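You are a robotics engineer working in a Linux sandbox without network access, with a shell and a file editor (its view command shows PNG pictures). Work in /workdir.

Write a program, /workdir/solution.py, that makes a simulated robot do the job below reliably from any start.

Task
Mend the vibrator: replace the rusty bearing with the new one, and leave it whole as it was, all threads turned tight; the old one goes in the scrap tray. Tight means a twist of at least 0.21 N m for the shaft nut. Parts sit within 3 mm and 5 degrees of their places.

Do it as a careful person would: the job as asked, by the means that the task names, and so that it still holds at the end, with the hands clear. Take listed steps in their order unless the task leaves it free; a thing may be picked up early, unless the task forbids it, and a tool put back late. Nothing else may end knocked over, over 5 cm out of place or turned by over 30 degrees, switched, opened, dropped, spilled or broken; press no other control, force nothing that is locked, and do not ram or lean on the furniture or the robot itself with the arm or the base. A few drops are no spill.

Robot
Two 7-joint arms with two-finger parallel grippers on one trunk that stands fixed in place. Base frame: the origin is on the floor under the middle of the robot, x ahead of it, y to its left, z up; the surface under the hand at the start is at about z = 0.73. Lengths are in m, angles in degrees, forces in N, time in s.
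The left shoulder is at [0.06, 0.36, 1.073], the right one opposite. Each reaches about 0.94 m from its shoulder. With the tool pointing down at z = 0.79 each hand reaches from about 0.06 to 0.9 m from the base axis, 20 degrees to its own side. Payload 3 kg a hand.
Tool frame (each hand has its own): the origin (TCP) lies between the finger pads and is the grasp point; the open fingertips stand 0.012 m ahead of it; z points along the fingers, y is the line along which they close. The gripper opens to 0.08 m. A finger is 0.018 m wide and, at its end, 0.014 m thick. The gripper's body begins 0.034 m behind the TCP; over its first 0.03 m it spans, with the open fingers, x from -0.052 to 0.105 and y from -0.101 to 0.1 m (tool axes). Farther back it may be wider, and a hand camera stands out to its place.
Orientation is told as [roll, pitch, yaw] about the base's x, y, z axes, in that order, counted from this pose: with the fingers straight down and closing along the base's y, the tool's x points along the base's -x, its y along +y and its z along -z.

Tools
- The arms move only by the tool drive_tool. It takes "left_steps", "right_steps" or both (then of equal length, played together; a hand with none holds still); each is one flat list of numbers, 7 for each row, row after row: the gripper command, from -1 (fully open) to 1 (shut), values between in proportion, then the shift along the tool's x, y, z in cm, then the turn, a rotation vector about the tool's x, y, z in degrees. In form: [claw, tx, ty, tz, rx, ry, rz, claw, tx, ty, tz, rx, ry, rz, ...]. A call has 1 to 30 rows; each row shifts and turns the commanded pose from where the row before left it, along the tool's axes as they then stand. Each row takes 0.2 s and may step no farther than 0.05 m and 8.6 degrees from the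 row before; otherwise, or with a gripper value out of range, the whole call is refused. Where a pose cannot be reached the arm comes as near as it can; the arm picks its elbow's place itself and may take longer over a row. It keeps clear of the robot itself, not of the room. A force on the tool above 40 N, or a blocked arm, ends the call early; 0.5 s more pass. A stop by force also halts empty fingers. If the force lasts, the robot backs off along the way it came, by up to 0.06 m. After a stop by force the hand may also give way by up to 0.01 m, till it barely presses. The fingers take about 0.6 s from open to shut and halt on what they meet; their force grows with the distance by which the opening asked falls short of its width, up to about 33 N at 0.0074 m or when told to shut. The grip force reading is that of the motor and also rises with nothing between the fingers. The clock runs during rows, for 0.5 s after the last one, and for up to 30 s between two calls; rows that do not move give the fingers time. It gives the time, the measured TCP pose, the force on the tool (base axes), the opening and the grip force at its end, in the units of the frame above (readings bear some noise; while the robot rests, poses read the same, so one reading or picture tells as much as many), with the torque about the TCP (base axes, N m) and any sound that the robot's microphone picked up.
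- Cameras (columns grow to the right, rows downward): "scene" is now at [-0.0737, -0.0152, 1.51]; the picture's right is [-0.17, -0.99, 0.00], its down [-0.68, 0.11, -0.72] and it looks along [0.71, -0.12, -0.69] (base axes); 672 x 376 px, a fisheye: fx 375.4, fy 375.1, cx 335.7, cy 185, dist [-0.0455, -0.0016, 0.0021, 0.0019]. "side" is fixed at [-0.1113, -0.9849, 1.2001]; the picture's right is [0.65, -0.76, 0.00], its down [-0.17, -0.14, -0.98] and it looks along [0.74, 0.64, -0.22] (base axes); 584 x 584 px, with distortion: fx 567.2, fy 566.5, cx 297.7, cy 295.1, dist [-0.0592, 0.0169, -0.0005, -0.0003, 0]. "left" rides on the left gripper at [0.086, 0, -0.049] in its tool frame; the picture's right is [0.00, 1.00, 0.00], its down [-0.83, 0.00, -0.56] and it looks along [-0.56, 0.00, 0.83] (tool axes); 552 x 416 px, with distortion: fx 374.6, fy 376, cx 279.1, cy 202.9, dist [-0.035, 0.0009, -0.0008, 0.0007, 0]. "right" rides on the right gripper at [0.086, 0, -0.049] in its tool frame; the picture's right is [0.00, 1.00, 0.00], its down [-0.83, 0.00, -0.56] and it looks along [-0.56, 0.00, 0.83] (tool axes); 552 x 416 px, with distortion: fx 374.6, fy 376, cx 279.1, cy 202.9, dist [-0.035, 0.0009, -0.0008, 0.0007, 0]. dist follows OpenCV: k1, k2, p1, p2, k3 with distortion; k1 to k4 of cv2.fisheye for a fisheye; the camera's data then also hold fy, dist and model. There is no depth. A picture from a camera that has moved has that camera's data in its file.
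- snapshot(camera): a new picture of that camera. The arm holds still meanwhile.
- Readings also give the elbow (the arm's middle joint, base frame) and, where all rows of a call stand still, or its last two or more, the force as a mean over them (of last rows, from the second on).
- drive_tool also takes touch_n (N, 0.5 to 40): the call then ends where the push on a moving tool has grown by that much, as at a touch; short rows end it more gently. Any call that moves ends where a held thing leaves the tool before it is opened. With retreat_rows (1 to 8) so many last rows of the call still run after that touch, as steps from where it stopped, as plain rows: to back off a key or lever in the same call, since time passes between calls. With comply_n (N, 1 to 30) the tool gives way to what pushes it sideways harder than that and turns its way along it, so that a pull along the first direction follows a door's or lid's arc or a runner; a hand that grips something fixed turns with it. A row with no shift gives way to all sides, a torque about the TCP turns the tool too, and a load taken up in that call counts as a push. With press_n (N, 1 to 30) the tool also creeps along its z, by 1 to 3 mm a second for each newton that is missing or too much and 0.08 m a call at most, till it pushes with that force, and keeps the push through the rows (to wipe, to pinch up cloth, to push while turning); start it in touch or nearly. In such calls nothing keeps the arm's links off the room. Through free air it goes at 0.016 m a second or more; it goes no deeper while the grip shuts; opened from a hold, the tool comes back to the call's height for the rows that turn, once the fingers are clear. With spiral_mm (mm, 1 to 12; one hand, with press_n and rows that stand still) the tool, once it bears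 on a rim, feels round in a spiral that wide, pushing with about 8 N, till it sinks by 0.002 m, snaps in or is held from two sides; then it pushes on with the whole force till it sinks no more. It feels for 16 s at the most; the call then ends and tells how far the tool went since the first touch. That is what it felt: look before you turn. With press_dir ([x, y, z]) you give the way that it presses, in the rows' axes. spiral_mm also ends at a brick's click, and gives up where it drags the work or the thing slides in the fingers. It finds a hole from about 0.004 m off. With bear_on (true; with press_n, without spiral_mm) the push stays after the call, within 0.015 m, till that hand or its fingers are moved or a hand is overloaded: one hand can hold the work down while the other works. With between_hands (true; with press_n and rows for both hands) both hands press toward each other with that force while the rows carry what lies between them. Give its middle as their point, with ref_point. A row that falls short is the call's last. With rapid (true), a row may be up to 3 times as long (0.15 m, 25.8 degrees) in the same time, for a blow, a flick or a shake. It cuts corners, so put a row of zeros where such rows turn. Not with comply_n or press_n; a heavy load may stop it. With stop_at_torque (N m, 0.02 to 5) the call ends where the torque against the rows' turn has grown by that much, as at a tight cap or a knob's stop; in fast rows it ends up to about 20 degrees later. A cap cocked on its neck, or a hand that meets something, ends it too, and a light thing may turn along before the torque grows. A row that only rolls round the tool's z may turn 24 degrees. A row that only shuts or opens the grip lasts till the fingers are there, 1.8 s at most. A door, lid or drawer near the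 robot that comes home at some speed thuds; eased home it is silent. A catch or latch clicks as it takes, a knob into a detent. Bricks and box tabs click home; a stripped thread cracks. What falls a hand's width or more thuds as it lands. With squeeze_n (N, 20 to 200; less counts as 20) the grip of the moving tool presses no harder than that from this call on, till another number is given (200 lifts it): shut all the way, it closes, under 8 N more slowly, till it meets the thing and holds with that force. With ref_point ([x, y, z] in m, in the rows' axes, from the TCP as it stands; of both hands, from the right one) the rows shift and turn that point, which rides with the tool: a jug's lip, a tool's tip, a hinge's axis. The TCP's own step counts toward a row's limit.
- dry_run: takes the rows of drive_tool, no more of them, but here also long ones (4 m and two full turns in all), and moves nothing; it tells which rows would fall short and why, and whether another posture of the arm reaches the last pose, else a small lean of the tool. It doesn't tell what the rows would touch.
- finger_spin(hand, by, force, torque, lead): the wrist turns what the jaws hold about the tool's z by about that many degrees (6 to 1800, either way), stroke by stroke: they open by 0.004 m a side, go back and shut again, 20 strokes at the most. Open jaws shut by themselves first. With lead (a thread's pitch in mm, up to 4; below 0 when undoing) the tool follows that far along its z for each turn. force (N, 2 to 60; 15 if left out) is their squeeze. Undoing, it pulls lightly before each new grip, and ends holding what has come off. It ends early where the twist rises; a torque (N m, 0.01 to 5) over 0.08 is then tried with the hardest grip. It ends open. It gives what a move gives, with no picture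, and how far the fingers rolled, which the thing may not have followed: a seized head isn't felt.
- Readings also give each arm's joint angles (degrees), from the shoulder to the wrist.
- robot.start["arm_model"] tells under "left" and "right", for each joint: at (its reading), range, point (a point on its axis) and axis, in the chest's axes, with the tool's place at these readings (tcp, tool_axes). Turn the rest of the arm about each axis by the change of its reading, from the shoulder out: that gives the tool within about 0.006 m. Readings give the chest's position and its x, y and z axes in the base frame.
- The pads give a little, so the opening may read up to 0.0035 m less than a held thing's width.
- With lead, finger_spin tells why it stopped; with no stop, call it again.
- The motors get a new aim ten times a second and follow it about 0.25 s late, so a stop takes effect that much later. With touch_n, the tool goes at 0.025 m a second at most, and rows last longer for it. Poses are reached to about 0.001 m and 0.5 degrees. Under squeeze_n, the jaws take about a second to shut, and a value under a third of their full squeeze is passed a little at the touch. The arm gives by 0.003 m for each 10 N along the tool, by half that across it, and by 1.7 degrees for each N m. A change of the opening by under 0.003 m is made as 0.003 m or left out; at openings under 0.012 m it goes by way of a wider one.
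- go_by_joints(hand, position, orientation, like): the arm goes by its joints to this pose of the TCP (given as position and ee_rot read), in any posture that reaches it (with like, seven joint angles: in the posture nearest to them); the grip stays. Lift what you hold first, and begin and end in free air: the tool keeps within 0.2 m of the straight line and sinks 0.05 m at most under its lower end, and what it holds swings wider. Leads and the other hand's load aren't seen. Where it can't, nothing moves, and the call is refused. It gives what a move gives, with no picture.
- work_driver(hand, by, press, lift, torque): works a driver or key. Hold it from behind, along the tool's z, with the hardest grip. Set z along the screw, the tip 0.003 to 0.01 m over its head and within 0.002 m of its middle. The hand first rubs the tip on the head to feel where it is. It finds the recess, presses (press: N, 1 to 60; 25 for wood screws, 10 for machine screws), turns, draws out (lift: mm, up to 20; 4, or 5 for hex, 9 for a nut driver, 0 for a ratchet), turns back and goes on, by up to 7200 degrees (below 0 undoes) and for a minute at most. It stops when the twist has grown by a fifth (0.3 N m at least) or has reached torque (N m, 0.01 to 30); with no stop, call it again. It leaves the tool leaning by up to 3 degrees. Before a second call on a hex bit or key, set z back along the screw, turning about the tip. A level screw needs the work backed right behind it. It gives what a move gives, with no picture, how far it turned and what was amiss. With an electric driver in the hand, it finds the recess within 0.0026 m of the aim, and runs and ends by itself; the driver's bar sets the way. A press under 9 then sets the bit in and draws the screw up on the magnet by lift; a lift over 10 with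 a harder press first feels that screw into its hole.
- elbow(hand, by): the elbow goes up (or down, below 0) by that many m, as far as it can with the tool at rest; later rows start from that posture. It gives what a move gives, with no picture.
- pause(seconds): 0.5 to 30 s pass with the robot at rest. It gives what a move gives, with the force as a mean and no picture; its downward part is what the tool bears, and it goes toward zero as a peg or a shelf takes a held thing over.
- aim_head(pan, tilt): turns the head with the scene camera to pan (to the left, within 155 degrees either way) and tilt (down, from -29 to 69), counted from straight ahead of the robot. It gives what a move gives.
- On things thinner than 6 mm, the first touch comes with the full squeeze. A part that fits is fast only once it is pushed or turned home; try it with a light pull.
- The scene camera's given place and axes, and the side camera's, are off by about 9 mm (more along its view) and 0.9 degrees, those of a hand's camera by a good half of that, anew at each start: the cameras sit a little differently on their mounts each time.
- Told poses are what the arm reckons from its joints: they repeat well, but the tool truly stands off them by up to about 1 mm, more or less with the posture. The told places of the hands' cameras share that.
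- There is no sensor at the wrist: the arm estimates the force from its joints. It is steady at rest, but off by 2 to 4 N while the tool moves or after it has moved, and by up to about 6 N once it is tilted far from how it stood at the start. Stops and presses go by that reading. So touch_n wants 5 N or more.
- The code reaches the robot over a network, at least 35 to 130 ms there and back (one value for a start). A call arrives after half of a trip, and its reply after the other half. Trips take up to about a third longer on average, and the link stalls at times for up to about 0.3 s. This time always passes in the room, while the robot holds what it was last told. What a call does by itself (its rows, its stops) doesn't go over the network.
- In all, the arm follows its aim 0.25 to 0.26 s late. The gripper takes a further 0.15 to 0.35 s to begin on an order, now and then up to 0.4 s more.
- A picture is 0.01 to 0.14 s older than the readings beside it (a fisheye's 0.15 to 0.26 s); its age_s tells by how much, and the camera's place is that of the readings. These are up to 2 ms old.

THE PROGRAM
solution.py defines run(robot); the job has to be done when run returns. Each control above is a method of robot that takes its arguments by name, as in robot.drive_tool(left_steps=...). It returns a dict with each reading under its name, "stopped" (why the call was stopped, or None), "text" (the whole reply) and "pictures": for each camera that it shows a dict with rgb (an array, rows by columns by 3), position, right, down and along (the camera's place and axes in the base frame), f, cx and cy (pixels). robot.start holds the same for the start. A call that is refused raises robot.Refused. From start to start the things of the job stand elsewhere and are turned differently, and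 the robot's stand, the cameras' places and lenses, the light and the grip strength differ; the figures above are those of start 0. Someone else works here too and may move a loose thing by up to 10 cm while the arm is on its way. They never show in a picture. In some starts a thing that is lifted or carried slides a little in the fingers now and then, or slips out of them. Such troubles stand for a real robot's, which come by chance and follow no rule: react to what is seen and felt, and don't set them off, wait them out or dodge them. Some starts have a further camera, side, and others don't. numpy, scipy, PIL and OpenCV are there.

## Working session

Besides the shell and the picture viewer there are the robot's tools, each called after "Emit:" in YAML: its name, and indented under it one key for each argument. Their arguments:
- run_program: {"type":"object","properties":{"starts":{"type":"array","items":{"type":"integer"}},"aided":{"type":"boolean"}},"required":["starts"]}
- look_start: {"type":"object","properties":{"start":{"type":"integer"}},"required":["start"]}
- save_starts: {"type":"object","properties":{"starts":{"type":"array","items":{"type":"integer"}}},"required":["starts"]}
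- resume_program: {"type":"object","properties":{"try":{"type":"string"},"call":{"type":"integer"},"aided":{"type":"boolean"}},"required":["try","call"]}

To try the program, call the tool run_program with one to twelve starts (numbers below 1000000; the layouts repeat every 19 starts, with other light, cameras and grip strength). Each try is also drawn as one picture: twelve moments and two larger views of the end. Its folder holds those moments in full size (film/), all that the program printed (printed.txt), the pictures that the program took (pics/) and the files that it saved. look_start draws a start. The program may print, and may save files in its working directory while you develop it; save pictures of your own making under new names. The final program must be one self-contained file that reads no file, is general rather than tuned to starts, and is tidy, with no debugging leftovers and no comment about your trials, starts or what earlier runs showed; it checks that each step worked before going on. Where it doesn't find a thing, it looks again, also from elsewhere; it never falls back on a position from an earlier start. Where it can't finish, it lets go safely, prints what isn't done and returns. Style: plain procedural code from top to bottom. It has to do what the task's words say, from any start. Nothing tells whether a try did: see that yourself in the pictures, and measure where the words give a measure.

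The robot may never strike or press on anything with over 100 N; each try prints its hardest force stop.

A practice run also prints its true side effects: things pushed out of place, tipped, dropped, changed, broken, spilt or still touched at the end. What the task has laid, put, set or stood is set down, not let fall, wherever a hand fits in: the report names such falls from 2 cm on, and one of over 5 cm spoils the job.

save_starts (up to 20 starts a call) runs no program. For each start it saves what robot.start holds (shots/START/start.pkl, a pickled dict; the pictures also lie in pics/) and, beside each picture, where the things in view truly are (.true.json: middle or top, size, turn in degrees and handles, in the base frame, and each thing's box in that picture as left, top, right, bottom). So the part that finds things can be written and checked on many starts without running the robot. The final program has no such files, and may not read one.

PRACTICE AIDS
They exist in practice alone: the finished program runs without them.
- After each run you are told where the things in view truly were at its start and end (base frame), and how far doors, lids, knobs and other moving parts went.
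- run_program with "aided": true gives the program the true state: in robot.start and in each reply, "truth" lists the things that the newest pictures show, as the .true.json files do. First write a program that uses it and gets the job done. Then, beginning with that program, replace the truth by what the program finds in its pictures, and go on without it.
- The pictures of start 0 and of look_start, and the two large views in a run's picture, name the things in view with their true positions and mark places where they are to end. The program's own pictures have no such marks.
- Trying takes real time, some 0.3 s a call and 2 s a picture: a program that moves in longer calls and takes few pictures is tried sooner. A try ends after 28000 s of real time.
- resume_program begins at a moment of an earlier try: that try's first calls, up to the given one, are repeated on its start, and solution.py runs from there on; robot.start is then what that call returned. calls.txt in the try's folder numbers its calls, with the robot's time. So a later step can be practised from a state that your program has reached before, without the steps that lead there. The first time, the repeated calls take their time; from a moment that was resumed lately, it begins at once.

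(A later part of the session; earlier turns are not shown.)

```bash
cd /workdir; wc -l src/*.py; cat src/mk.sh; cat src/a_vision.py
```

```text
  397 src/a_vision.py
  304 src/b_motion.py
  848 src/c_job.py
   78 src/z_debug.py
 1627 total
cd /workdir/src
if [ "$1" = final ]; then cat a_vision.py b_motion.py c_job.py > ../solution.py; else cat a_vision.py b_motion.py c_job.py z_debug.py > ../solution.py; fi
python -m pyflakes ../solution.py 2>/dev/null; python -c "import ast;ast.parse(open('/workdir/solution.py').read())"; wc -l ../solution.py
"""Replace the rusty bearing of the vibrator motor and put the motor together again.

Lengths are in m and angles in degrees, in the base frame. A part's pose is (p, R): p lies on the
axis of its bore, in its underside. A tool orientation is (yaw, pitch), with the yaw counted on
through whole turns so that the wrist is never wound past its stops.
"""
import re
from itertools import product

import cv2
import numpy as np
from scipy.optimize import least_squares
from scipy.spatial.transform import Rotation

S = {}
TABLE = 0.73
UP = np.array([0.0, 0.0, 1.0])


# ---------------------------------------------------------------- geometry and part models

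def turn(vector):
    return Rotation.from_rotvec(vector, degrees=True).as_matrix()


def level(yaw):
    return turn([0, 0, yaw])


def tool_axes(yaw, pitch):
    return level(yaw) @ turn([0, pitch, 0]) @ np.diag([-1.0, 1.0, -1.0])


def yaw_of(R):
    return np.degrees(np.arctan2(R[1, 0] - R[0, 1], R[0, 0] + R[1, 1]))


def tilt_of(R):
    return np.degrees(np.arccos(np.clip(R[2, 2], -1, 1)))


def wrap(angle, period=360):
    return (angle + period / 2) % period - period / 2


def circle(radius, x=0.0, corners=64, start=0.0):
    a = np.radians(start) + np.arange(corners) * 2 * np.pi / corners
    return np.c_[x + radius * np.cos(a), radius * np.sin(a)]


def box(length, width):
    return np.array([[1, 1], [-1, 1], [-1, -1], [1, -1]]) * [length / 2, width / 2]


def hull(*outlines):
    return cv2.convexHull(np.vstack(outlines).astype(np.float32))[:, 0].astype(float)


def along_outline(outline, z, spacing):
    """Evenly spaced points of a closed outline at height z, and their tangents."""
    closed = np.vstack([outline, outline[:1]])
    side = np.diff(closed, axis=0)
    ends = np.r_[0, np.cumsum(np.linalg.norm(side, axis=1))]
    count = max(12, int(ends[-1] / spacing))
    s = (np.arange(count) + 0.5) * ends[-1] / count
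    i = np.searchsorted(ends, s) - 1
    tangent = side[i] / np.diff(ends)[i, None]
    points = closed[i] + tangent * (s - ends[i])[:, None]
    return np.c_[points, np.full(count, z)], np.c_[tangent, np.zeros(count)]


def model(layers, period, hue, toppled):
    """A part made of layers (outline, from z, to z); a layer that goes down is a hole.

    period is the turn after which the part looks the same (0: round) and hue its range of hues.
    toppled lists the other ways in which it can lie, as a tip and a turn about its own axis.
    """
    radius = max(np.linalg.norm(outline, axis=1).max() for outline, _, _ in layers)
    cell = radius / 100
    heights, floors = np.zeros((2, 205, 205), np.float32)
    edges = []
    for outline, z0, z1 in layers:
        inside = cv2.fillPoly(np.zeros_like(heights), [np.round((outline / cell + 102) * 16).astype(np.int32)],
                              1, shift=4) > 0
        floors[inside & (heights == 0)] = z0
        heights[inside] = z1
        edges += [along_outline(outline, z, radius / 20) for z in {z0, z1}]
    rows, columns = 8 * np.array(np.nonzero(heights[::8, ::8]))
    points, spots = np.vstack([e[0] for e in edges]), (np.c_[columns, rows] - 102) * cell
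    top, floor = (np.c_[spots, z[rows, columns]][::len(spots) // 40] for z in (heights, floors))
    return dict(radius=radius, height=float(heights.max()), heights=heights, floors=floors, period=period, hue=hue,
                solids=[layer for layer in layers if layer[2] > layer[1]], body=np.vstack([points[::3], top, floor]),
                core=floor + (top - floor) * np.resize([0.9, 0.2, 0.6], (len(top), 1)),
                points=points, tangents=np.vstack([e[1] for e in edges]),
                toppled=[turn([0, tip, 0]) @ level(spin) for tip, spin in toppled])


def edges_of(name, pose, eye):
    """Points and tangents of a part's rims, and of the lines along which its flanks turn from the eye."""
    part, (p, R) = PARTS[name], pose
    points, tangents = [part['points']], [part['tangents']]
    for outline, z0, z1 in part['solids']:
        rays, sides = outline - ((eye - p) @ R)[:2], np.roll(outline, -1, 0) - outline
        facing = rays[:, 0] * sides[:, 1] > rays[:, 1] * sides[:, 0]
        heights = np.arange(z0, z1, part['radius'] / 20)[1:]
        for corner in outline[facing != np.roll(facing, 1)]:
            points.append(np.c_[np.tile(corner, (len(heights), 1)), heights])
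            tangents.append(np.tile(UP, (len(heights), 1)))
    return p + np.vstack(points) @ R.T, np.vstack(tangents) @ R.T


HALF_MOON = hull(circle(0.038)[circle(0.038)[:, 0] > -1e-6], circle(0.015))
WEIGHT = model([(HALF_MOON, 0, 0.012), (box(0.0122, 0.0122), 0.012, 0)], 360, (-20, 12), [(90, 0), (90, 157)])
BEARING = [(hull(circle(0.021), circle(0.009, 0.031), circle(0.009, -0.031)), 0, 0.008),
           (circle(0.0039, 0.031), 0.008, 0), (circle(0.0039, -0.031), 0.008, 0),
           (circle(0.020), 0.008, 0.020), (circle(0.0165), 0.020, 0.020),
           (circle(0.0118), 0.020, 0.020), (circle(0.0085), 0.020, 0)]
PARTS = {
    'cover': model([(circle(0.0498), 0, 0.0907), (circle(0.0126), 0.0907, 0.1126)], 0, (32, 68),
                   [(90, 0), (150, 0)]),
    'nut': model([(circle(0.009), 0, 0.0054), (circle(0.015, corners=12), 0.0054, 0.0164),
                  (circle(0.00425), 0.0164, 0)], 30, (28, 68), [(180, 0), (90, 15), (42, 15)]),
    'upper weight': WEIGHT,
    'lower weight': WEIGHT,
    'spacer': model([(circle(0.014), 0, 0.012), (circle(0.0085), 0.012, 0)], 0, None, [(90, 0), (27, 0)]),
    'old bearing': model(BEARING, 180, (8, 36), [(180, 0), (158, 0), (92, 67), (92, -67)]),
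    'new bearing': model(BEARING, 180, (195, 245), [(180, 0), (158, 0), (92, 67), (92, -67)]),
    'tray': model([(hull(*[circle(0.01) + corner for corner in box(0.1395, 0.0995)]), 0.003, 0.0285)], 180,
                  (-20, 12), []),
    'shaft': model([(circle(0.008), 0, 0.056), (circle(0.004), 0.056, 0.074)], 0, None, []),
}


# ---------------------------------------------------------------- cameras

def slab(*sections):
    return np.array([[x, y, z] for half, y0, y1, z in sections for x in (-half, half) for y in (y0, y1)])


FINGER = [slab((0.009, 0.0015, 0.0150, 0.0105), (0.009, 0.0015, 0.016, -0.010)),
          slab((0.0105, 0.008, 0.016, -0.005), (0.0115, 0.012, 0.038, -0.034))]


def told_pose(reading, hand):
    roll, pitch, yaw = reading[hand + '_ee_rot']
    axes = level(yaw) @ turn([0, pitch, 0]) @ turn([roll, 0, 0]) @ tool_axes(0, 0)
    return np.array(reading[hand + '_position'], float), axes


def compose(a, b):
    return a[0] + a[1] @ b[0], a[1] @ b[1]


def place(pose, points):
    return pose[0] + points @ pose[1].T


def inverse(pose):
    return -pose[1].T @ pose[0], pose[1].T


def make_view(picture, camera, reading):
    """A picture with its camera's place; that of a hand's camera follows from the tool and the mount."""
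    view = dict(picture, camera=camera, image=picture['rgb'].astype(np.float32))
    view['free'] = np.ones(view['image'].shape[:2], np.float32)
    u, _, v = np.linalg.svd(np.array([view['right'], view['down'], view['along']]).T)
    view['eye'], view['axes'] = np.array(view['position'], float), u @ v
    if camera != 'scene':
        position, axes = view['tool'] = told_pose(reading, camera)
        mount = S['mount'].setdefault(camera, compose(inverse(view['tool']), (view['eye'], view['axes'])))
        view['eye'], view['axes'] = compose(view['tool'], mount)
        for side in (-1, 1):
            for piece in FINGER:
                corners = (piece + [0, reading[camera + '_opening'] / 2, 0]) * [1, side, 1]
                outline = hull(project(view, position + corners @ axes.T))
                cv2.fillConvexPoly(view['free'], np.round(outline).astype(np.int32), 0)
    return view


def project(view, points):
    x, y, z = np.moveaxis((points - view['eye']) @ view['axes'], -1, 0)
    a, b = x / np.maximum(z, 1e-4), y / np.maximum(z, 1e-4)
    r2 = a * a + b * b + 1e-12
    if view['model'] == 'fisheye':
        angle = np.arctan(np.sqrt(r2))
        gain = angle * np.polyval([*view['dist'][::-1], 1], angle ** 2) / np.sqrt(r2)
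        a, b = a * gain, b * gain
    else:
        k1, k2, p1, p2, k3 = view['dist']
        r2 = np.minimum(r2, 2)
        gain = np.polyval([k3, k2, k1, 1], r2)
        a, b = (a * gain + 2 * p1 * a * b + p2 * (r2 + 2 * a * a),
                b * gain + 2 * p2 * a * b + p1 * (r2 + 2 * b * b))
    return np.stack([view['f'] * a + view['cx'], view['fy'] * b + view['cy']], -1)


def sample(image, pixels):
    return cv2.remap(image, np.clip(pixels, -9, 9999).astype(np.float32), None, cv2.INTER_LINEAR)


def from_above(view, corner, cell, shape, z):
    """The picture laid onto the plane at height z (rows along x), and where it shows that plane."""
    x, y = np.meshgrid(corner[0] + np.arange(shape[0]) * cell, corner[1] + np.arange(shape[1]) * cell,
                       indexing='ij')
    pixels = project(view, np.stack([x, y, np.full(x.shape, z)], -1))
    return sample(view['image'], pixels), sample(view['free'], pixels) > 0.999


def has_hue(image, camera, hues):
    """Where an image shows a clear colour in this range, with the grey table taken as white."""
    hsv = cv2.cvtColor(image / S['white'][camera], cv2.COLOR_RGB2HSV)
    return ((hsv[..., 0] - hues[0]) % 360 < hues[1] - hues[0]) & (hsv[..., 1] > 0.24) & (hsv[..., 2] > 0.12)


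def hidden(points, eye, name, pose):
    """Which points the part at this pose hides from the eye."""
    part = PARTS[name]
    start, goal = (points - pose[0]) @ pose[1], (eye - pose[0]) @ pose[1]
    way = (goal - start) / np.linalg.norm(goal - start, axis=1, keepdims=True)
    steps = np.geomspace(0.05 * part['radius'], 2 * (part['radius'] + part['height']), 50)
    ray = start[:, None] + way[:, None] * steps[:, None]
    cells = ray[..., :2] * 100 / part['radius'] + 102
    top, floor = sample(part['heights'], cells), sample(part['floors'], cells)
    body = sample((part['heights'] > 0).astype(np.float32), cells) > 0.99
    return (body & (ray[..., 2] < top - 0.0003) & (ray[..., 2] > floor + 0.0001)).any(1)


def table_matches(views, centre):
    """Pairs of rays, each in its camera's axes, that two views cast onto the same spot of the table."""
    cell, size, half, slack = 0.0008, 420, 22, 36
    corner = centre[:2] - cell * size / 2
    maps = []
    for view in views:
        image, seen = from_above(view, corner, cell, (size, size), TABLE)
        grey = np.log(image.mean(2) + 5)
        grain = (cv2.GaussianBlur(grey, (0, 0), 1.2) - cv2.GaussianBlur(grey, (0, 0), 6))
        seen = cv2.erode(seen.astype(np.uint8), np.ones((15, 15)))
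        maps.append((np.clip(grain, -0.12, 0.12) * seen, cv2.erode(seen, np.ones((2 * half, 2 * half)))))
    pairs = []
    grid = range(half + slack, size - half - slack, 30)
    for i, j in zip(*np.triu_indices(len(views), 1)):
        for r, c in ((r, c) for r in grid for c in grid if maps[i][1][r, c] and maps[j][1][r, c]):
            wide = half + slack
            alike = cv2.matchTemplate(maps[j][0][r - wide:r + wide + 1, c - wide:c + wide + 1],
                                      maps[i][0][r - half:r + half + 1, c - half:c + half + 1],
                                      cv2.TM_CCOEFF_NORMED)
            a, b = np.unravel_index(alike.argmax(), alike.shape)
            if alike[a, b] < 0.65 or min(a, b) == 0 or max(a, b) == 2 * slack:
                continue
            shift = [k - slack + (v[2] - v[0]) / (4 * v[1] - 2 * v[0] - 2 * v[2] + 1e-9)
                     for k, v in ((a, alike[a - 1:a + 2, b]), (b, alike[a, b - 1:b + 2]))]
            spots = [np.r_[corner + (np.array([r, c]) + s) * cell, TABLE] for s in (0, shift)]
            pairs.append([np.r_[k, (spot - views[k]['eye']) @ views[k]['axes']] for k, spot in zip((i, j), spots)])
    return np.array(pairs).reshape(-1, 2, 4)


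def fit_mount(hand, views, centre):
    """Set the camera's mount so that the table's grain agrees in all views; returns the misfit."""
    told = S['mount'][hand]
    places = np.array([view['tool'][0] for view in views])
    axes = np.array([view['tool'][1] for view in views])
    x = np.zeros(7)
    for _ in range(2):
        pairs = table_matches(views, centre)
        if len(pairs) < 60:
            return np.inf
        index = pairs[..., 0].astype(int)

        def mount(x):
            return compose(told, (x[:3] / 1000, turn(x[3:6])))

        def misfit(x):
            offset, turned = mount(x)
            eye = (places + axes @ offset)[index]
            ray = np.einsum('npab,npb->npa', (axes @ turned)[index], pairs[..., 1:])
            spot = eye + ray * (TABLE + x[6] / 1000 - eye[..., 2:]) / ray[..., 2:]
            return np.r_[(spot[:, 0] - spot[:, 1])[:, :2].ravel() * 1000, x / [5, 5, 8, 0.5, 0.5, 0.5, 0.3]]

        solved = least_squares(misfit, x, loss='cauchy', f_scale=0.6)
        x = solved.x
        for view in views:
            view['eye'], view['axes'] = compose(view['tool'], mount(x))
    S['mount'][hand] = mount(x)
    return float(np.median(np.abs(solved.fun))) / 1000


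# ---------------------------------------------------------------- finding parts in a picture

def guesses(view, name, centre, reach, rest=np.eye(3)):
    """The likeliest poses of a part within reach of centre, by its colour and edges; rest tells how it lies."""
    part, eye = PARTS[name], view['eye']
    heights = part['body'] @ rest[2]
    plane, origin = centre[2] + np.ptp(heights) * 0.7, centre - UP * heights.min() * (tilt_of(rest) > 0)
    cell = max(part['radius'] / 40, min(eye[2] - plane, 0.9) / 300, 0.0008)
    half = reach + 1.5 * max(part['radius'], part['height']) + 0.02
    corner, size = centre[:2] - half, int(2 * half / cell)
    image, seen = from_above(view, corner, cell, (size, size), plane)
    image = cv2.GaussianBlur(image, (0, 0), 0.7)
    slope = np.gradient(image, axis=0) + 1j * np.gradient(image, axis=1)
    edge = (slope ** 2).sum(2) / ((np.abs(slope) ** 2).sum(2) + 80)
    edge *= cv2.erode(seen.astype(np.uint8), np.ones((7, 7)))
    edge = cv2.GaussianBlur(edge.real, (0, 0), 1) + 1j * cv2.GaussianBlur(edge.imag, (0, 0), 1)
    paint = has_hue(image, view['camera'], part['hue']) & seen if part['hue'] else seen

    def look_up(grid, places, points):
        gain = (eye[2] - plane) / (eye[2] - origin[2] - points[:, 2])
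        index = [np.clip((((places[:, k, None] + points[:, k] - eye[k]) * gain + eye[k] - corner[k]) / cell
                          + 0.5).astype(int), 0, size - 1) for k in (0, 1)]
        return grid[index[0], index[1]]

    steps = np.arange(-reach, reach + cell, 1.5 * cell)
    places = np.stack(np.meshgrid(steps, steps), -1).reshape(-1, 2)
    places = centre[:2] + places[np.linalg.norm(places, axis=1) <= reach + cell]
    around = np.vstack([part['core'][::4] @ (level(yaw) @ rest).T for yaw in range(0, 360, 90)])
    places = places[look_up(paint, places, around).mean(1) > 0.15]
    best, best_yaw = np.full(len(places), -1.0), np.zeros(len(places))
    for yaw in np.arange(0, (part['period'] or 1) if abs(rest[2, 2]) > 0.99 else 360, 6):
        R = level(yaw) @ rest
        points, tangents = (values[::3] for values in edges_of(name, (origin, R), eye))
        shown = ~hidden(points, eye, name, (origin, R))
        course = ((tangents + (eye - points) * tangents[:, 2:] / (points - eye)[:, 2:]) @ [1, 1j, 0])[shown]
        score = -(look_up(edge, places, points[shown] - origin) @ np.exp(-2j * np.angle(course))).real / shown.sum()
        score += 0.3 * look_up(paint, places, part['core'] @ R.T).mean(1)
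        best_yaw[score > best] = yaw
        best = np.maximum(best, score)
    found = []
    while len(found) < 4 and len(best) and best.max() > 0:
        i = best.argmax()
        found.append(((np.r_[places[i], origin[2]], level(best_yaw[i]) @ rest), best[i]))
        best[np.linalg.norm(places - places[i], axis=1) < 0.3 * part['radius']] = 0
    return found


def edges_near(view, name, pose, pivot, others):
    """The picture's edges on either side of each edge point that the part shows at this pose.

    Returns their strengths and offsets (px), how each point moves across its edge as the part
    shifts and turns about pivot, and the offset that still counts as a match.
    """
    points, tangents = edges_of(name, pose, view['eye'])
    shown = ~np.any([hidden(points, view['eye'], *thing) for thing in [(name, pose), *others]], axis=0)
    pixels = project(view, points)
    tangent = project(view, points + 1e-4 * tangents) - pixels
    tangent /= np.linalg.norm(tangent, axis=1, keepdims=True) + 1e-12
    normal = tangent[:, ::-1] * [1, -1]
    shown &= sample(view['free'], pixels[:, None] + normal[:, None] * [[-3], [0], [3]]).min(1) > 0.999
    if shown.sum() < 25:
        return None
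    points, pixels, tangent, normal = points[shown], pixels[shown], tangent[shown], normal[shown]
    offsets = np.arange(-16, 16.1, 0.5)
    line = pixels[:, None] + normal[:, None] * offsets[:, None]

    def strength(way, other_way):
        step = sum(sample(view['image'], line + (k * other_way + way)[:, None])
                   - sample(view['image'], line + (k * other_way - way)[:, None]) for k in (-1, 0, 1))
        return np.linalg.norm(step, axis=2) / 3

    edge = np.maximum(strength(normal, tangent) - strength(tangent, normal), 0)
    edge *= sample(cv2.erode(view['free'], np.ones((5, 5))), line) > 0.999
    peak, where = np.zeros_like(edge), np.tile(offsets, (len(edge), 1))
    inner, before, after = edge[:, 1:-1], edge[:, :-2], edge[:, 2:]
    peak[:, 1:-1] = ((inner > before) & (inner >= after)) * inner ** 2 / (inner ** 2 + 15 ** 2)
    where[:, 1:-1] += 0.25 * np.clip((after - before) / np.maximum(2 * inner - before - after, 1e-6), -1, 1)
    motions = [*np.eye(3), *(np.cross(axis, points - pivot) for axis in np.eye(3))]
    slopes = np.stack([((project(view, points + 1e-5 * m) - pixels) * normal).sum(1) / 1e-5 for m in motions], 1)
    tolerance = np.maximum(1.2, 0.0004 * view['f'] / np.linalg.norm(points - view['eye'], axis=1))
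    return peak, where, slopes, tolerance[:, None]


def fit(views, name, pose, leeway, others=(), blur=3.0):
    """Pull a part's edges onto those of the pictures; others are the things that may hide it.

    leeway tells how far the pose may be off: shifts (mm) and turns along the base's axes.
    Returns the pose and how well the edges agree, from 0 to 1; of several views, in the second best.
    """
    part, (p, R) = PARTS[name], pose
    unit = np.array(leeway, float) * np.repeat([0.001, np.pi / 180], 3)
    moved, middle = np.zeros(6), UP * part['height'] * 0.7
    for width in (blur, blur / 2, 1.0, 0.8):
        pivot = p + R @ middle
        found = [edges for view in views if (edges := edges_near(view, name, (p, R), pivot, others))]
        if len(found) < min(len(views), 2):
            return (p, R), 0.0
        peak, where, slopes, _ = (np.vstack(values) for values in zip(*found))
        slopes, step = slopes * unit, np.zeros(6)
        for _ in range(8):
            pull = peak * np.exp(-0.5 * ((where - (slopes @ step)[:, None]) / width) ** 2)
            trust = pull.sum(1) / (pull.sum(1) + 0.2)
            target = (pull * where).sum(1) / (pull.sum(1) + 1e-9)
            weighted = slopes.T * trust / (4 * width ** 2)
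            step = np.linalg.solve(weighted @ slopes + np.eye(6), weighted @ target - moved)
        moved += step
        R = turn(np.degrees(step[3:] * unit[3:])) @ R
        p = pivot + step[:3] * unit[:3] - R @ middle
    agreement = [(peak * np.exp(-0.5 * ((where - (slopes @ (step * unit))[:, None]) / tolerance) ** 2)).max(1).sum()
                 / max(len(peak), 0.3 * len(part['points'])) for peak, where, slopes, tolerance in found]
    return (p, R), float(sorted(agreement)[-2:][0])
```

```bash
cd /workdir; cat src/b_motion.py
```

```text
# ---------------------------------------------------------------- room for the hands

SIDE = {'right': 1, 'left': -1}
UPPER_ARM, LOWER_ARM = 0.3265, 0.3925
STUD_TOP = TABLE + 0.161
SEAT = {'cover': 0.080, 'nut': 0.143, 'upper weight': 0.131, 'lower weight': 0.119, 'spacer': 0.107,
        'old bearing': 0.087, 'new bearing': 0.087}
MAP_CORNER, MAP_CELL, MAP_SHAPE = np.array([0.1, -0.9]), 0.004, (300, 450)


def cells(points):
    index = np.round((points[..., :2] - MAP_CORNER) / MAP_CELL).astype(np.int32)
    return np.clip(index, 0, np.array(MAP_SHAPE, np.int32) - 1)


def grown(grid, by):
    size = 2 * round(by / MAP_CELL) + 1
    return cv2.dilate(grid, cv2.getStructuringElement(cv2.MORPH_ELLIPSE, (size, size)))


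def loose_things(without):
    return {name: pose[0] for name, pose in S['at'].items() if name != without and name not in S['stack']}


def terrain(without, margin):
    """A map of the heights of the table and all on it but one part, grown sideways by margin."""
    top = np.maximum(S['leaflet'], TABLE)

    def add(outline, z, filled=True):
        layer, corners = np.zeros_like(top), [np.ascontiguousarray(cells(outline)[:, ::-1])]
        if filled:
            cv2.fillPoly(layer, corners, z)
        else:
            cv2.polylines(layer, corners, True, z, 2)
        np.maximum(top, layer, out=top)

    bolts = [(circle(0.007) + corner, 0.016) for corner in box(0.13, 0.13)]
    motor = [(box(0.16, 0.16), 0.008), (circle(0.058), 0.08), (box(0.04, 0.052) + [0.06, 0], 0.06),
             (circle(0.046), 0.087), (circle(0.008), STUD_TOP - TABLE)]
    stack = [(circle(PARTS[name]['radius']), SEAT[name] + PARTS[name]['height'])
             for name in S['stack'] if name != without]
    for yaw in S['motor yaws']:
        for outline, height in motor + bolts + stack:
            add(S['axis'][:2] + outline @ level(yaw)[:2, :2].T, TABLE + height)
    for name in loose_things(without):
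        points = place(S['at'][name], PARTS[name]['points'])
        add(hull(points[:, :2]), points[:, 2].max(), filled=name != 'tray')
    return grown(top, margin)


def block(xs, ys, zs):
    spans = [np.linspace(a, b, int(abs(b - a) / 0.012) + 2) for a, b in (xs, ys, zs)]
    return np.stack(np.meshgrid(*spans), -1).reshape(-1, 3)


HAND = np.vstack([block((-0.022, 0.022), (-0.102, 0.102), (-0.034, -0.045)),
                  block((-0.032, 0.032), (-0.102, 0.102), (-0.06, -0.1)),
                  block((-0.052, -0.03), (-0.03, 0.03), (-0.045, -0.075)),
                  block((0.03, 0.106), (-0.025, 0.025), (-0.034, -0.075)),
                  block((-0.05, 0.05), (-0.05, 0.05), (-0.11, -0.16))])
JAW = np.vstack([block((-0.009, 0.009), (0, 0.014), (0.012, -0.01)),
                 block((-0.011, 0.011), (0.012, 0.036), (-0.028, -0.034))])
FOREARM = block((-0.2, 0.05), (-0.05, 0.05), (-0.075, -0.07))


def shoulder(hand):
    return np.array(S['now']['chest position']) + [0.06, -0.36 * SIDE[hand], 0]


def heading(hand, point):
    x, y = point[:2] - shoulder(hand)[:2]
    return np.degrees(np.arctan2(y, x))


def mid_yaw(hand, point):
    """The tool's yaw at this point with the wrist midway between its stops."""
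    return heading(hand, point) + 45 * SIDE[hand]


def wrist_yaw(hand, pose):
    middle = mid_yaw(hand, pose[0])
    return middle + wrap(np.degrees(np.arctan2(-pose[1][0, 1], pose[1][1, 1])) - middle)


def lean(axes):
    return 180 - tilt_of(axes)


def wrist_centre(hand, pose):
    behind = pose[0] - 0.207 * pose[1][:, 2]
    inward = shoulder(hand) - behind
    inward -= pose[1][:, 2] * (inward @ pose[1][:, 2])
    return behind + 0.088 * inward / np.linalg.norm(inward)


def in_reach(hand, pose, spare=0.012):
    """Whether the arm gets to this pose with so much length to spare, and without a flip or stop of the wrist."""
    wrist = wrist_centre(hand, pose)
    x, y, z = wrist - shoulder(hand)
    stretch = np.linalg.norm([x, y, z])
    if not 0.3 < stretch < UPPER_ARM + LOWER_ARM - spare:
        return False
    slope = np.arccos((stretch ** 2 + LOWER_ARM ** 2 - UPPER_ARM ** 2) / (2 * stretch * LOWER_ARM))
    forearm = level(heading(hand, wrist)) @ turn([0, np.degrees(slope - np.arcsin(z / stretch)) + 12, 0])
    _, aside, above = pose[1][:, 2] @ forearm
    twist = abs(wrist_yaw(hand, pose) - mid_yaw(hand, pose[0]))
    outward = pose[1][:2, 2] @ level(heading(hand, pose[0]))[:2, 0]
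    return (lean(pose[1]) < 10 or abs(aside) - 0.7 * above > 0.15) and twist < 145 and outward > -0.25


def clearance(hand, pose, opening, room, load=np.zeros((0, 3))):
    """How far hand, forearm and load (points in the tool's frame) stay above the map room."""
    jaw = JAW + [0, opening / 2, 0]
    wrist = wrist_centre(hand, pose)
    points = np.vstack([place(pose, np.vstack([HAND + [0, 0, 0.004], jaw, jaw * [1, -1, 1], load])),
                        place((wrist, level(heading(hand, wrist))), FOREARM)])
    return (points[:, 2] - room[tuple(cells(points).T)]).min()


def crowded(name, points):
    """Which of these points bring the part near some other loose thing."""
    return sum((np.linalg.norm(points[..., :2] - p[:2], axis=-1) < PARTS[name]['radius'] + PARTS[other]['radius'] + 0.03
                for other, p in loose_things(name).items()), np.zeros(points.shape[:-1])) > 0


def free_spots(name, wish, space):
    """Bare places with space around them for a hand; first those near wish that have a free way to the motor."""
    spots = np.argwhere(S['bare'][::5, ::5]) * 5 * MAP_CELL + MAP_CORNER
    others = [(S['axis'], 0.21)] + [(p, 0.2 if {name, other} & {'cover', 'tray'} else 0.115)
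                                    for other, p in loose_things(name).items()]
    for point, gap in others:
        spots = spots[np.linalg.norm(spots - point[:2], axis=1) > gap * space]
    blocked = crowded(name, np.linspace(spots, S['axis'][:2], 20)).any(0)
    spots = spots[np.argsort(np.linalg.norm(spots - wish[:2], axis=1) + 0.12 * blocked)]
    return np.c_[spots, np.full(len(spots), TABLE)]


# ---------------------------------------------------------------- moving the arms

def call(control, **arguments):
    try:
        reply = getattr(S['robot'], control)(**arguments)
    except S['robot'].Refused as refusal:
        raise RuntimeError(f'the robot refused {control}: {refusal}')
    S['now'].update(reply)
    return reply


def look(camera):
    return make_view(call('snapshot', camera=camera)['pictures'][camera], camera, S['now'])


def tool(hand):
    return told_pose(S['now'], hand)


def raised(pose, by):
    return pose[0] + UP * by, pose[1]


def at_height(pose, z):
    return raised(pose, z - pose[0][2])


def poses_between(hand, start, goal, step):
    """The way from one pose to another; where the tool's lean changes, it bows toward the shoulder."""
    yaw0, yaw1 = wrist_yaw(hand, start), wrist_yaw(hand, goal)
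    rest = level(-yaw0) @ start[1]
    tip = Rotation.from_matrix(rest.T @ level(-yaw1) @ goal[1]).as_rotvec(degrees=True)
    inward = (shoulder(hand) - (start[0] + goal[0]) / 2) * [1, 1, 0]
    bow = np.clip(min(0.005 * (np.linalg.norm(tip) - 12), np.linalg.norm(inward) - 0.5), 0, None)
    count = int(max((np.linalg.norm(goal[0] - start[0]) + 3 * bow) / step,
                    (abs(yaw1 - yaw0) + np.linalg.norm(tip)) / 8)) + 1
    return [(start[0] + (goal[0] - start[0]) * t + inward / np.linalg.norm(inward) * bow * np.sin(np.pi * t),
             level(yaw0 + (yaw1 - yaw0) * t) @ rest @ turn(tip * t)) for t in np.linspace(0, 1, count + 1)]


def rows_along(hand, poses):
    steps = [compose(inverse(a), b) for a, b in zip(poses, poses[1:])]
    return [[S['claw'][hand], *shift * 100, *Rotation.from_matrix(R).as_rotvec(degrees=True)]
            for shift, R in steps] + still(hand)


def still(hand, count=1):
    return [[S['claw'][hand], 0, 0, 0, 0, 0, 0]] * count


def drive(hand, rows, **options):
    """Play rows and keep track of the commanded pose. Returns whether an asked-for stop ended them."""
    for first in range(0, len(rows), 30):
        some = rows[first:first + 30]
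        reply = call('drive_tool', **{hand + '_steps': [float(number) for row in some for number in row]}, **options)
        stopped = reply['stopped'] or ''
        last = re.search(r'row (\d+)', stopped)
        for row in some[:int(last[1]) - 1 if last else None]:
            S['aim'][hand] = compose(S['aim'][hand], (np.array(row[1:4]) / 100, turn(row[4:])))
        S['heard'] += re.findall(r'heard: (.*)', reply['text'])
        if "row's line" in stopped:
            S['aim'][hand] = tool(hand)[0], S['aim'][hand][1]
        elif stopped or 'out of reach' in reply['text']:
            S['aim'][hand] = tool(hand)
        if 'asked' in stopped:
            return True
        if stopped:
            raise RuntimeError(stopped.split(';')[0])
        if np.linalg.norm(tool(hand)[0] - S['aim'][hand][0]) > 0.03:
            S['aim'][hand] = tool(hand)
    return False


def follow(hand, poses, **options):
    touched = drive(hand, rows_along(hand, poses), **options)
    if not options and np.linalg.norm(tool(hand)[0] - poses[-1][0]) > 0.01:
        raise RuntimeError(f'the {hand} arm fell short')
    return touched


def move(hand, goal, step=0.04, **options):
    return follow(hand, poses_between(hand, S['aim'][hand], goal, step), **options)


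def settle(hand, goal):
    """Go to a pose, and take up what friction in the joints leaves of the way."""
    for attempt in range(3):
        p, R = tool(hand)
        askew = np.degrees(Rotation.from_matrix(R.T @ goal[1]).magnitude()) > 0.8
        if np.linalg.norm((goal[0] - p)[:2]) < 0.0005 and abs(goal[0][2] - p[2]) < 0.001 and not askew:
            break
        if attempt:
            S['aim'][hand] = goal[0] + 0.7 * (p - goal[0]), R if askew else goal[1]
        move(hand, goal)


def feel(hand, z, force=8, step=0.003):
    """Go straight up or down to height z; returns whether something stopped the tool on the way."""
    return move(hand, at_height(S['aim'][hand], z), step, touch_n=force)


def travel(hand, goal):
    """Go over all that is in the way. A held part takes a low way clear of other things and ends above the goal."""
    start, opening = S['aim'][hand], 0.04 * (1 - S['claw'][hand])
    name = next((name for name in S['held'] if S['held'][name][0] == hand), None)
    if name:
        load = place(S['held'][name][1], PARTS[name]['body'])
        room, opening = terrain(name, 0.016) + 0.01, S['now'][hand + '_opening']
        room = np.maximum(room, TABLE + (0.038 if name == 'old bearing' else 0.018))
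        aside = [level(-45 * SIDE[hand]) @ start[1]] if lean(start[1]) > 10 else []
        detours = [(S['axis'] + level(angle) @ [gap, 0, 0], axes) for axes in (start[1], goal[1], *aside)
                   for angle in range(90, 271, 18) for gap in (0.15, 0.19, 0.27)]
    else:
        load, room, detours = np.zeros((0, 3)), np.maximum(terrain(None, 0.03) + 0.02, TABLE + 0.125), []
    ways, step = [], 0.02 if name else 0.03
    for stops in [[]] + [[stop] for stop in detours if in_reach(hand, stop)]:
        stops = [at_height(pose, TABLE + 0.1) for pose in [start, *stops, goal]]
        poses = [pose for a, b in zip(stops, stops[1:]) for pose in poses_between(hand, a, b, step)[:-1]] + stops[-1:]
        points = np.array([p for p, _ in poses])
        gone = np.r_[0, np.cumsum(np.linalg.norm(np.diff(points, axis=0), axis=1))]
        heights = np.array([pose[0][2] - clearance(hand, pose, opening, room, load) for pose in poses])
        heights[[0, -1]] = np.maximum(heights[[0, -1]], [start[0][2], goal[0][2]])
        heights = (heights - np.abs(gone - gone[:, None]) * np.sqrt((0.046 / step) ** 2 - 1)).max(1)
        way = [at_height(*pair) for pair in zip(poses, heights)]
        risk = (heights - TABLE) ** 2 + (0.006 * crowded(name, points) if name else 0)
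        ways.append((np.hypot(np.diff(gone), np.diff(heights)) @ risk[1:]
                     + 0.002 * sum(not in_reach(hand, pose, 0.004) for pose in way), way))
    way = min(ways, key=lambda way: way[0])[1]
    ends = [way[-1]] if name else poses_between(hand, way[-1], goal, 0.04)
    follow(hand, poses_between(hand, start, way[0], 0.04) + way[1:] + ends[1:])


def claw_for(opening):
    return float(np.clip(1 - opening / 0.04, -1, 1))


def jaws(hand, opening):
    S['claw'][hand] = claw_for(opening)
    drive(hand, still(hand, 2))


def wound_up(hand, limit):
    """Whether the elbow has wandered sideways by more than limit, or the wrist has flipped."""
    joints = S['now'][hand + '_joint angles']
    return abs(joints[2]) > limit or abs(joints[4]) > 135 or joints[5] < 0


def park(hand):
    """Take a hand out of the way; an arm that has wound itself up goes there by its joints."""
    point = shoulder(hand) + [0.36, -0.2 * SIDE[hand], 0.04]
    yaw = float(heading(hand, point))

    def parked():
        return np.linalg.norm(tool(hand)[0] - point) < 0.02

    if not parked() and not wound_up(hand, 55):
        try:
            travel(hand, (point, tool_axes(yaw, 0)))
        except RuntimeError as mishap:
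            print(f'Trouble on the way aside: {mishap}.')
    if not parked() or wound_up(hand, 25):
        drive(hand, rows_along(hand, poses_between(hand, tool(hand), at_height(tool(hand), point[2]), 0.04)))
        call('go_by_joints', hand=hand, position=point.tolist(), orientation=[0, 0, yaw],
             like=[yaw * SIDE[hand], -25, 0, 138, 0, 67, 0])
        S['aim'][hand] = tool(hand)
```

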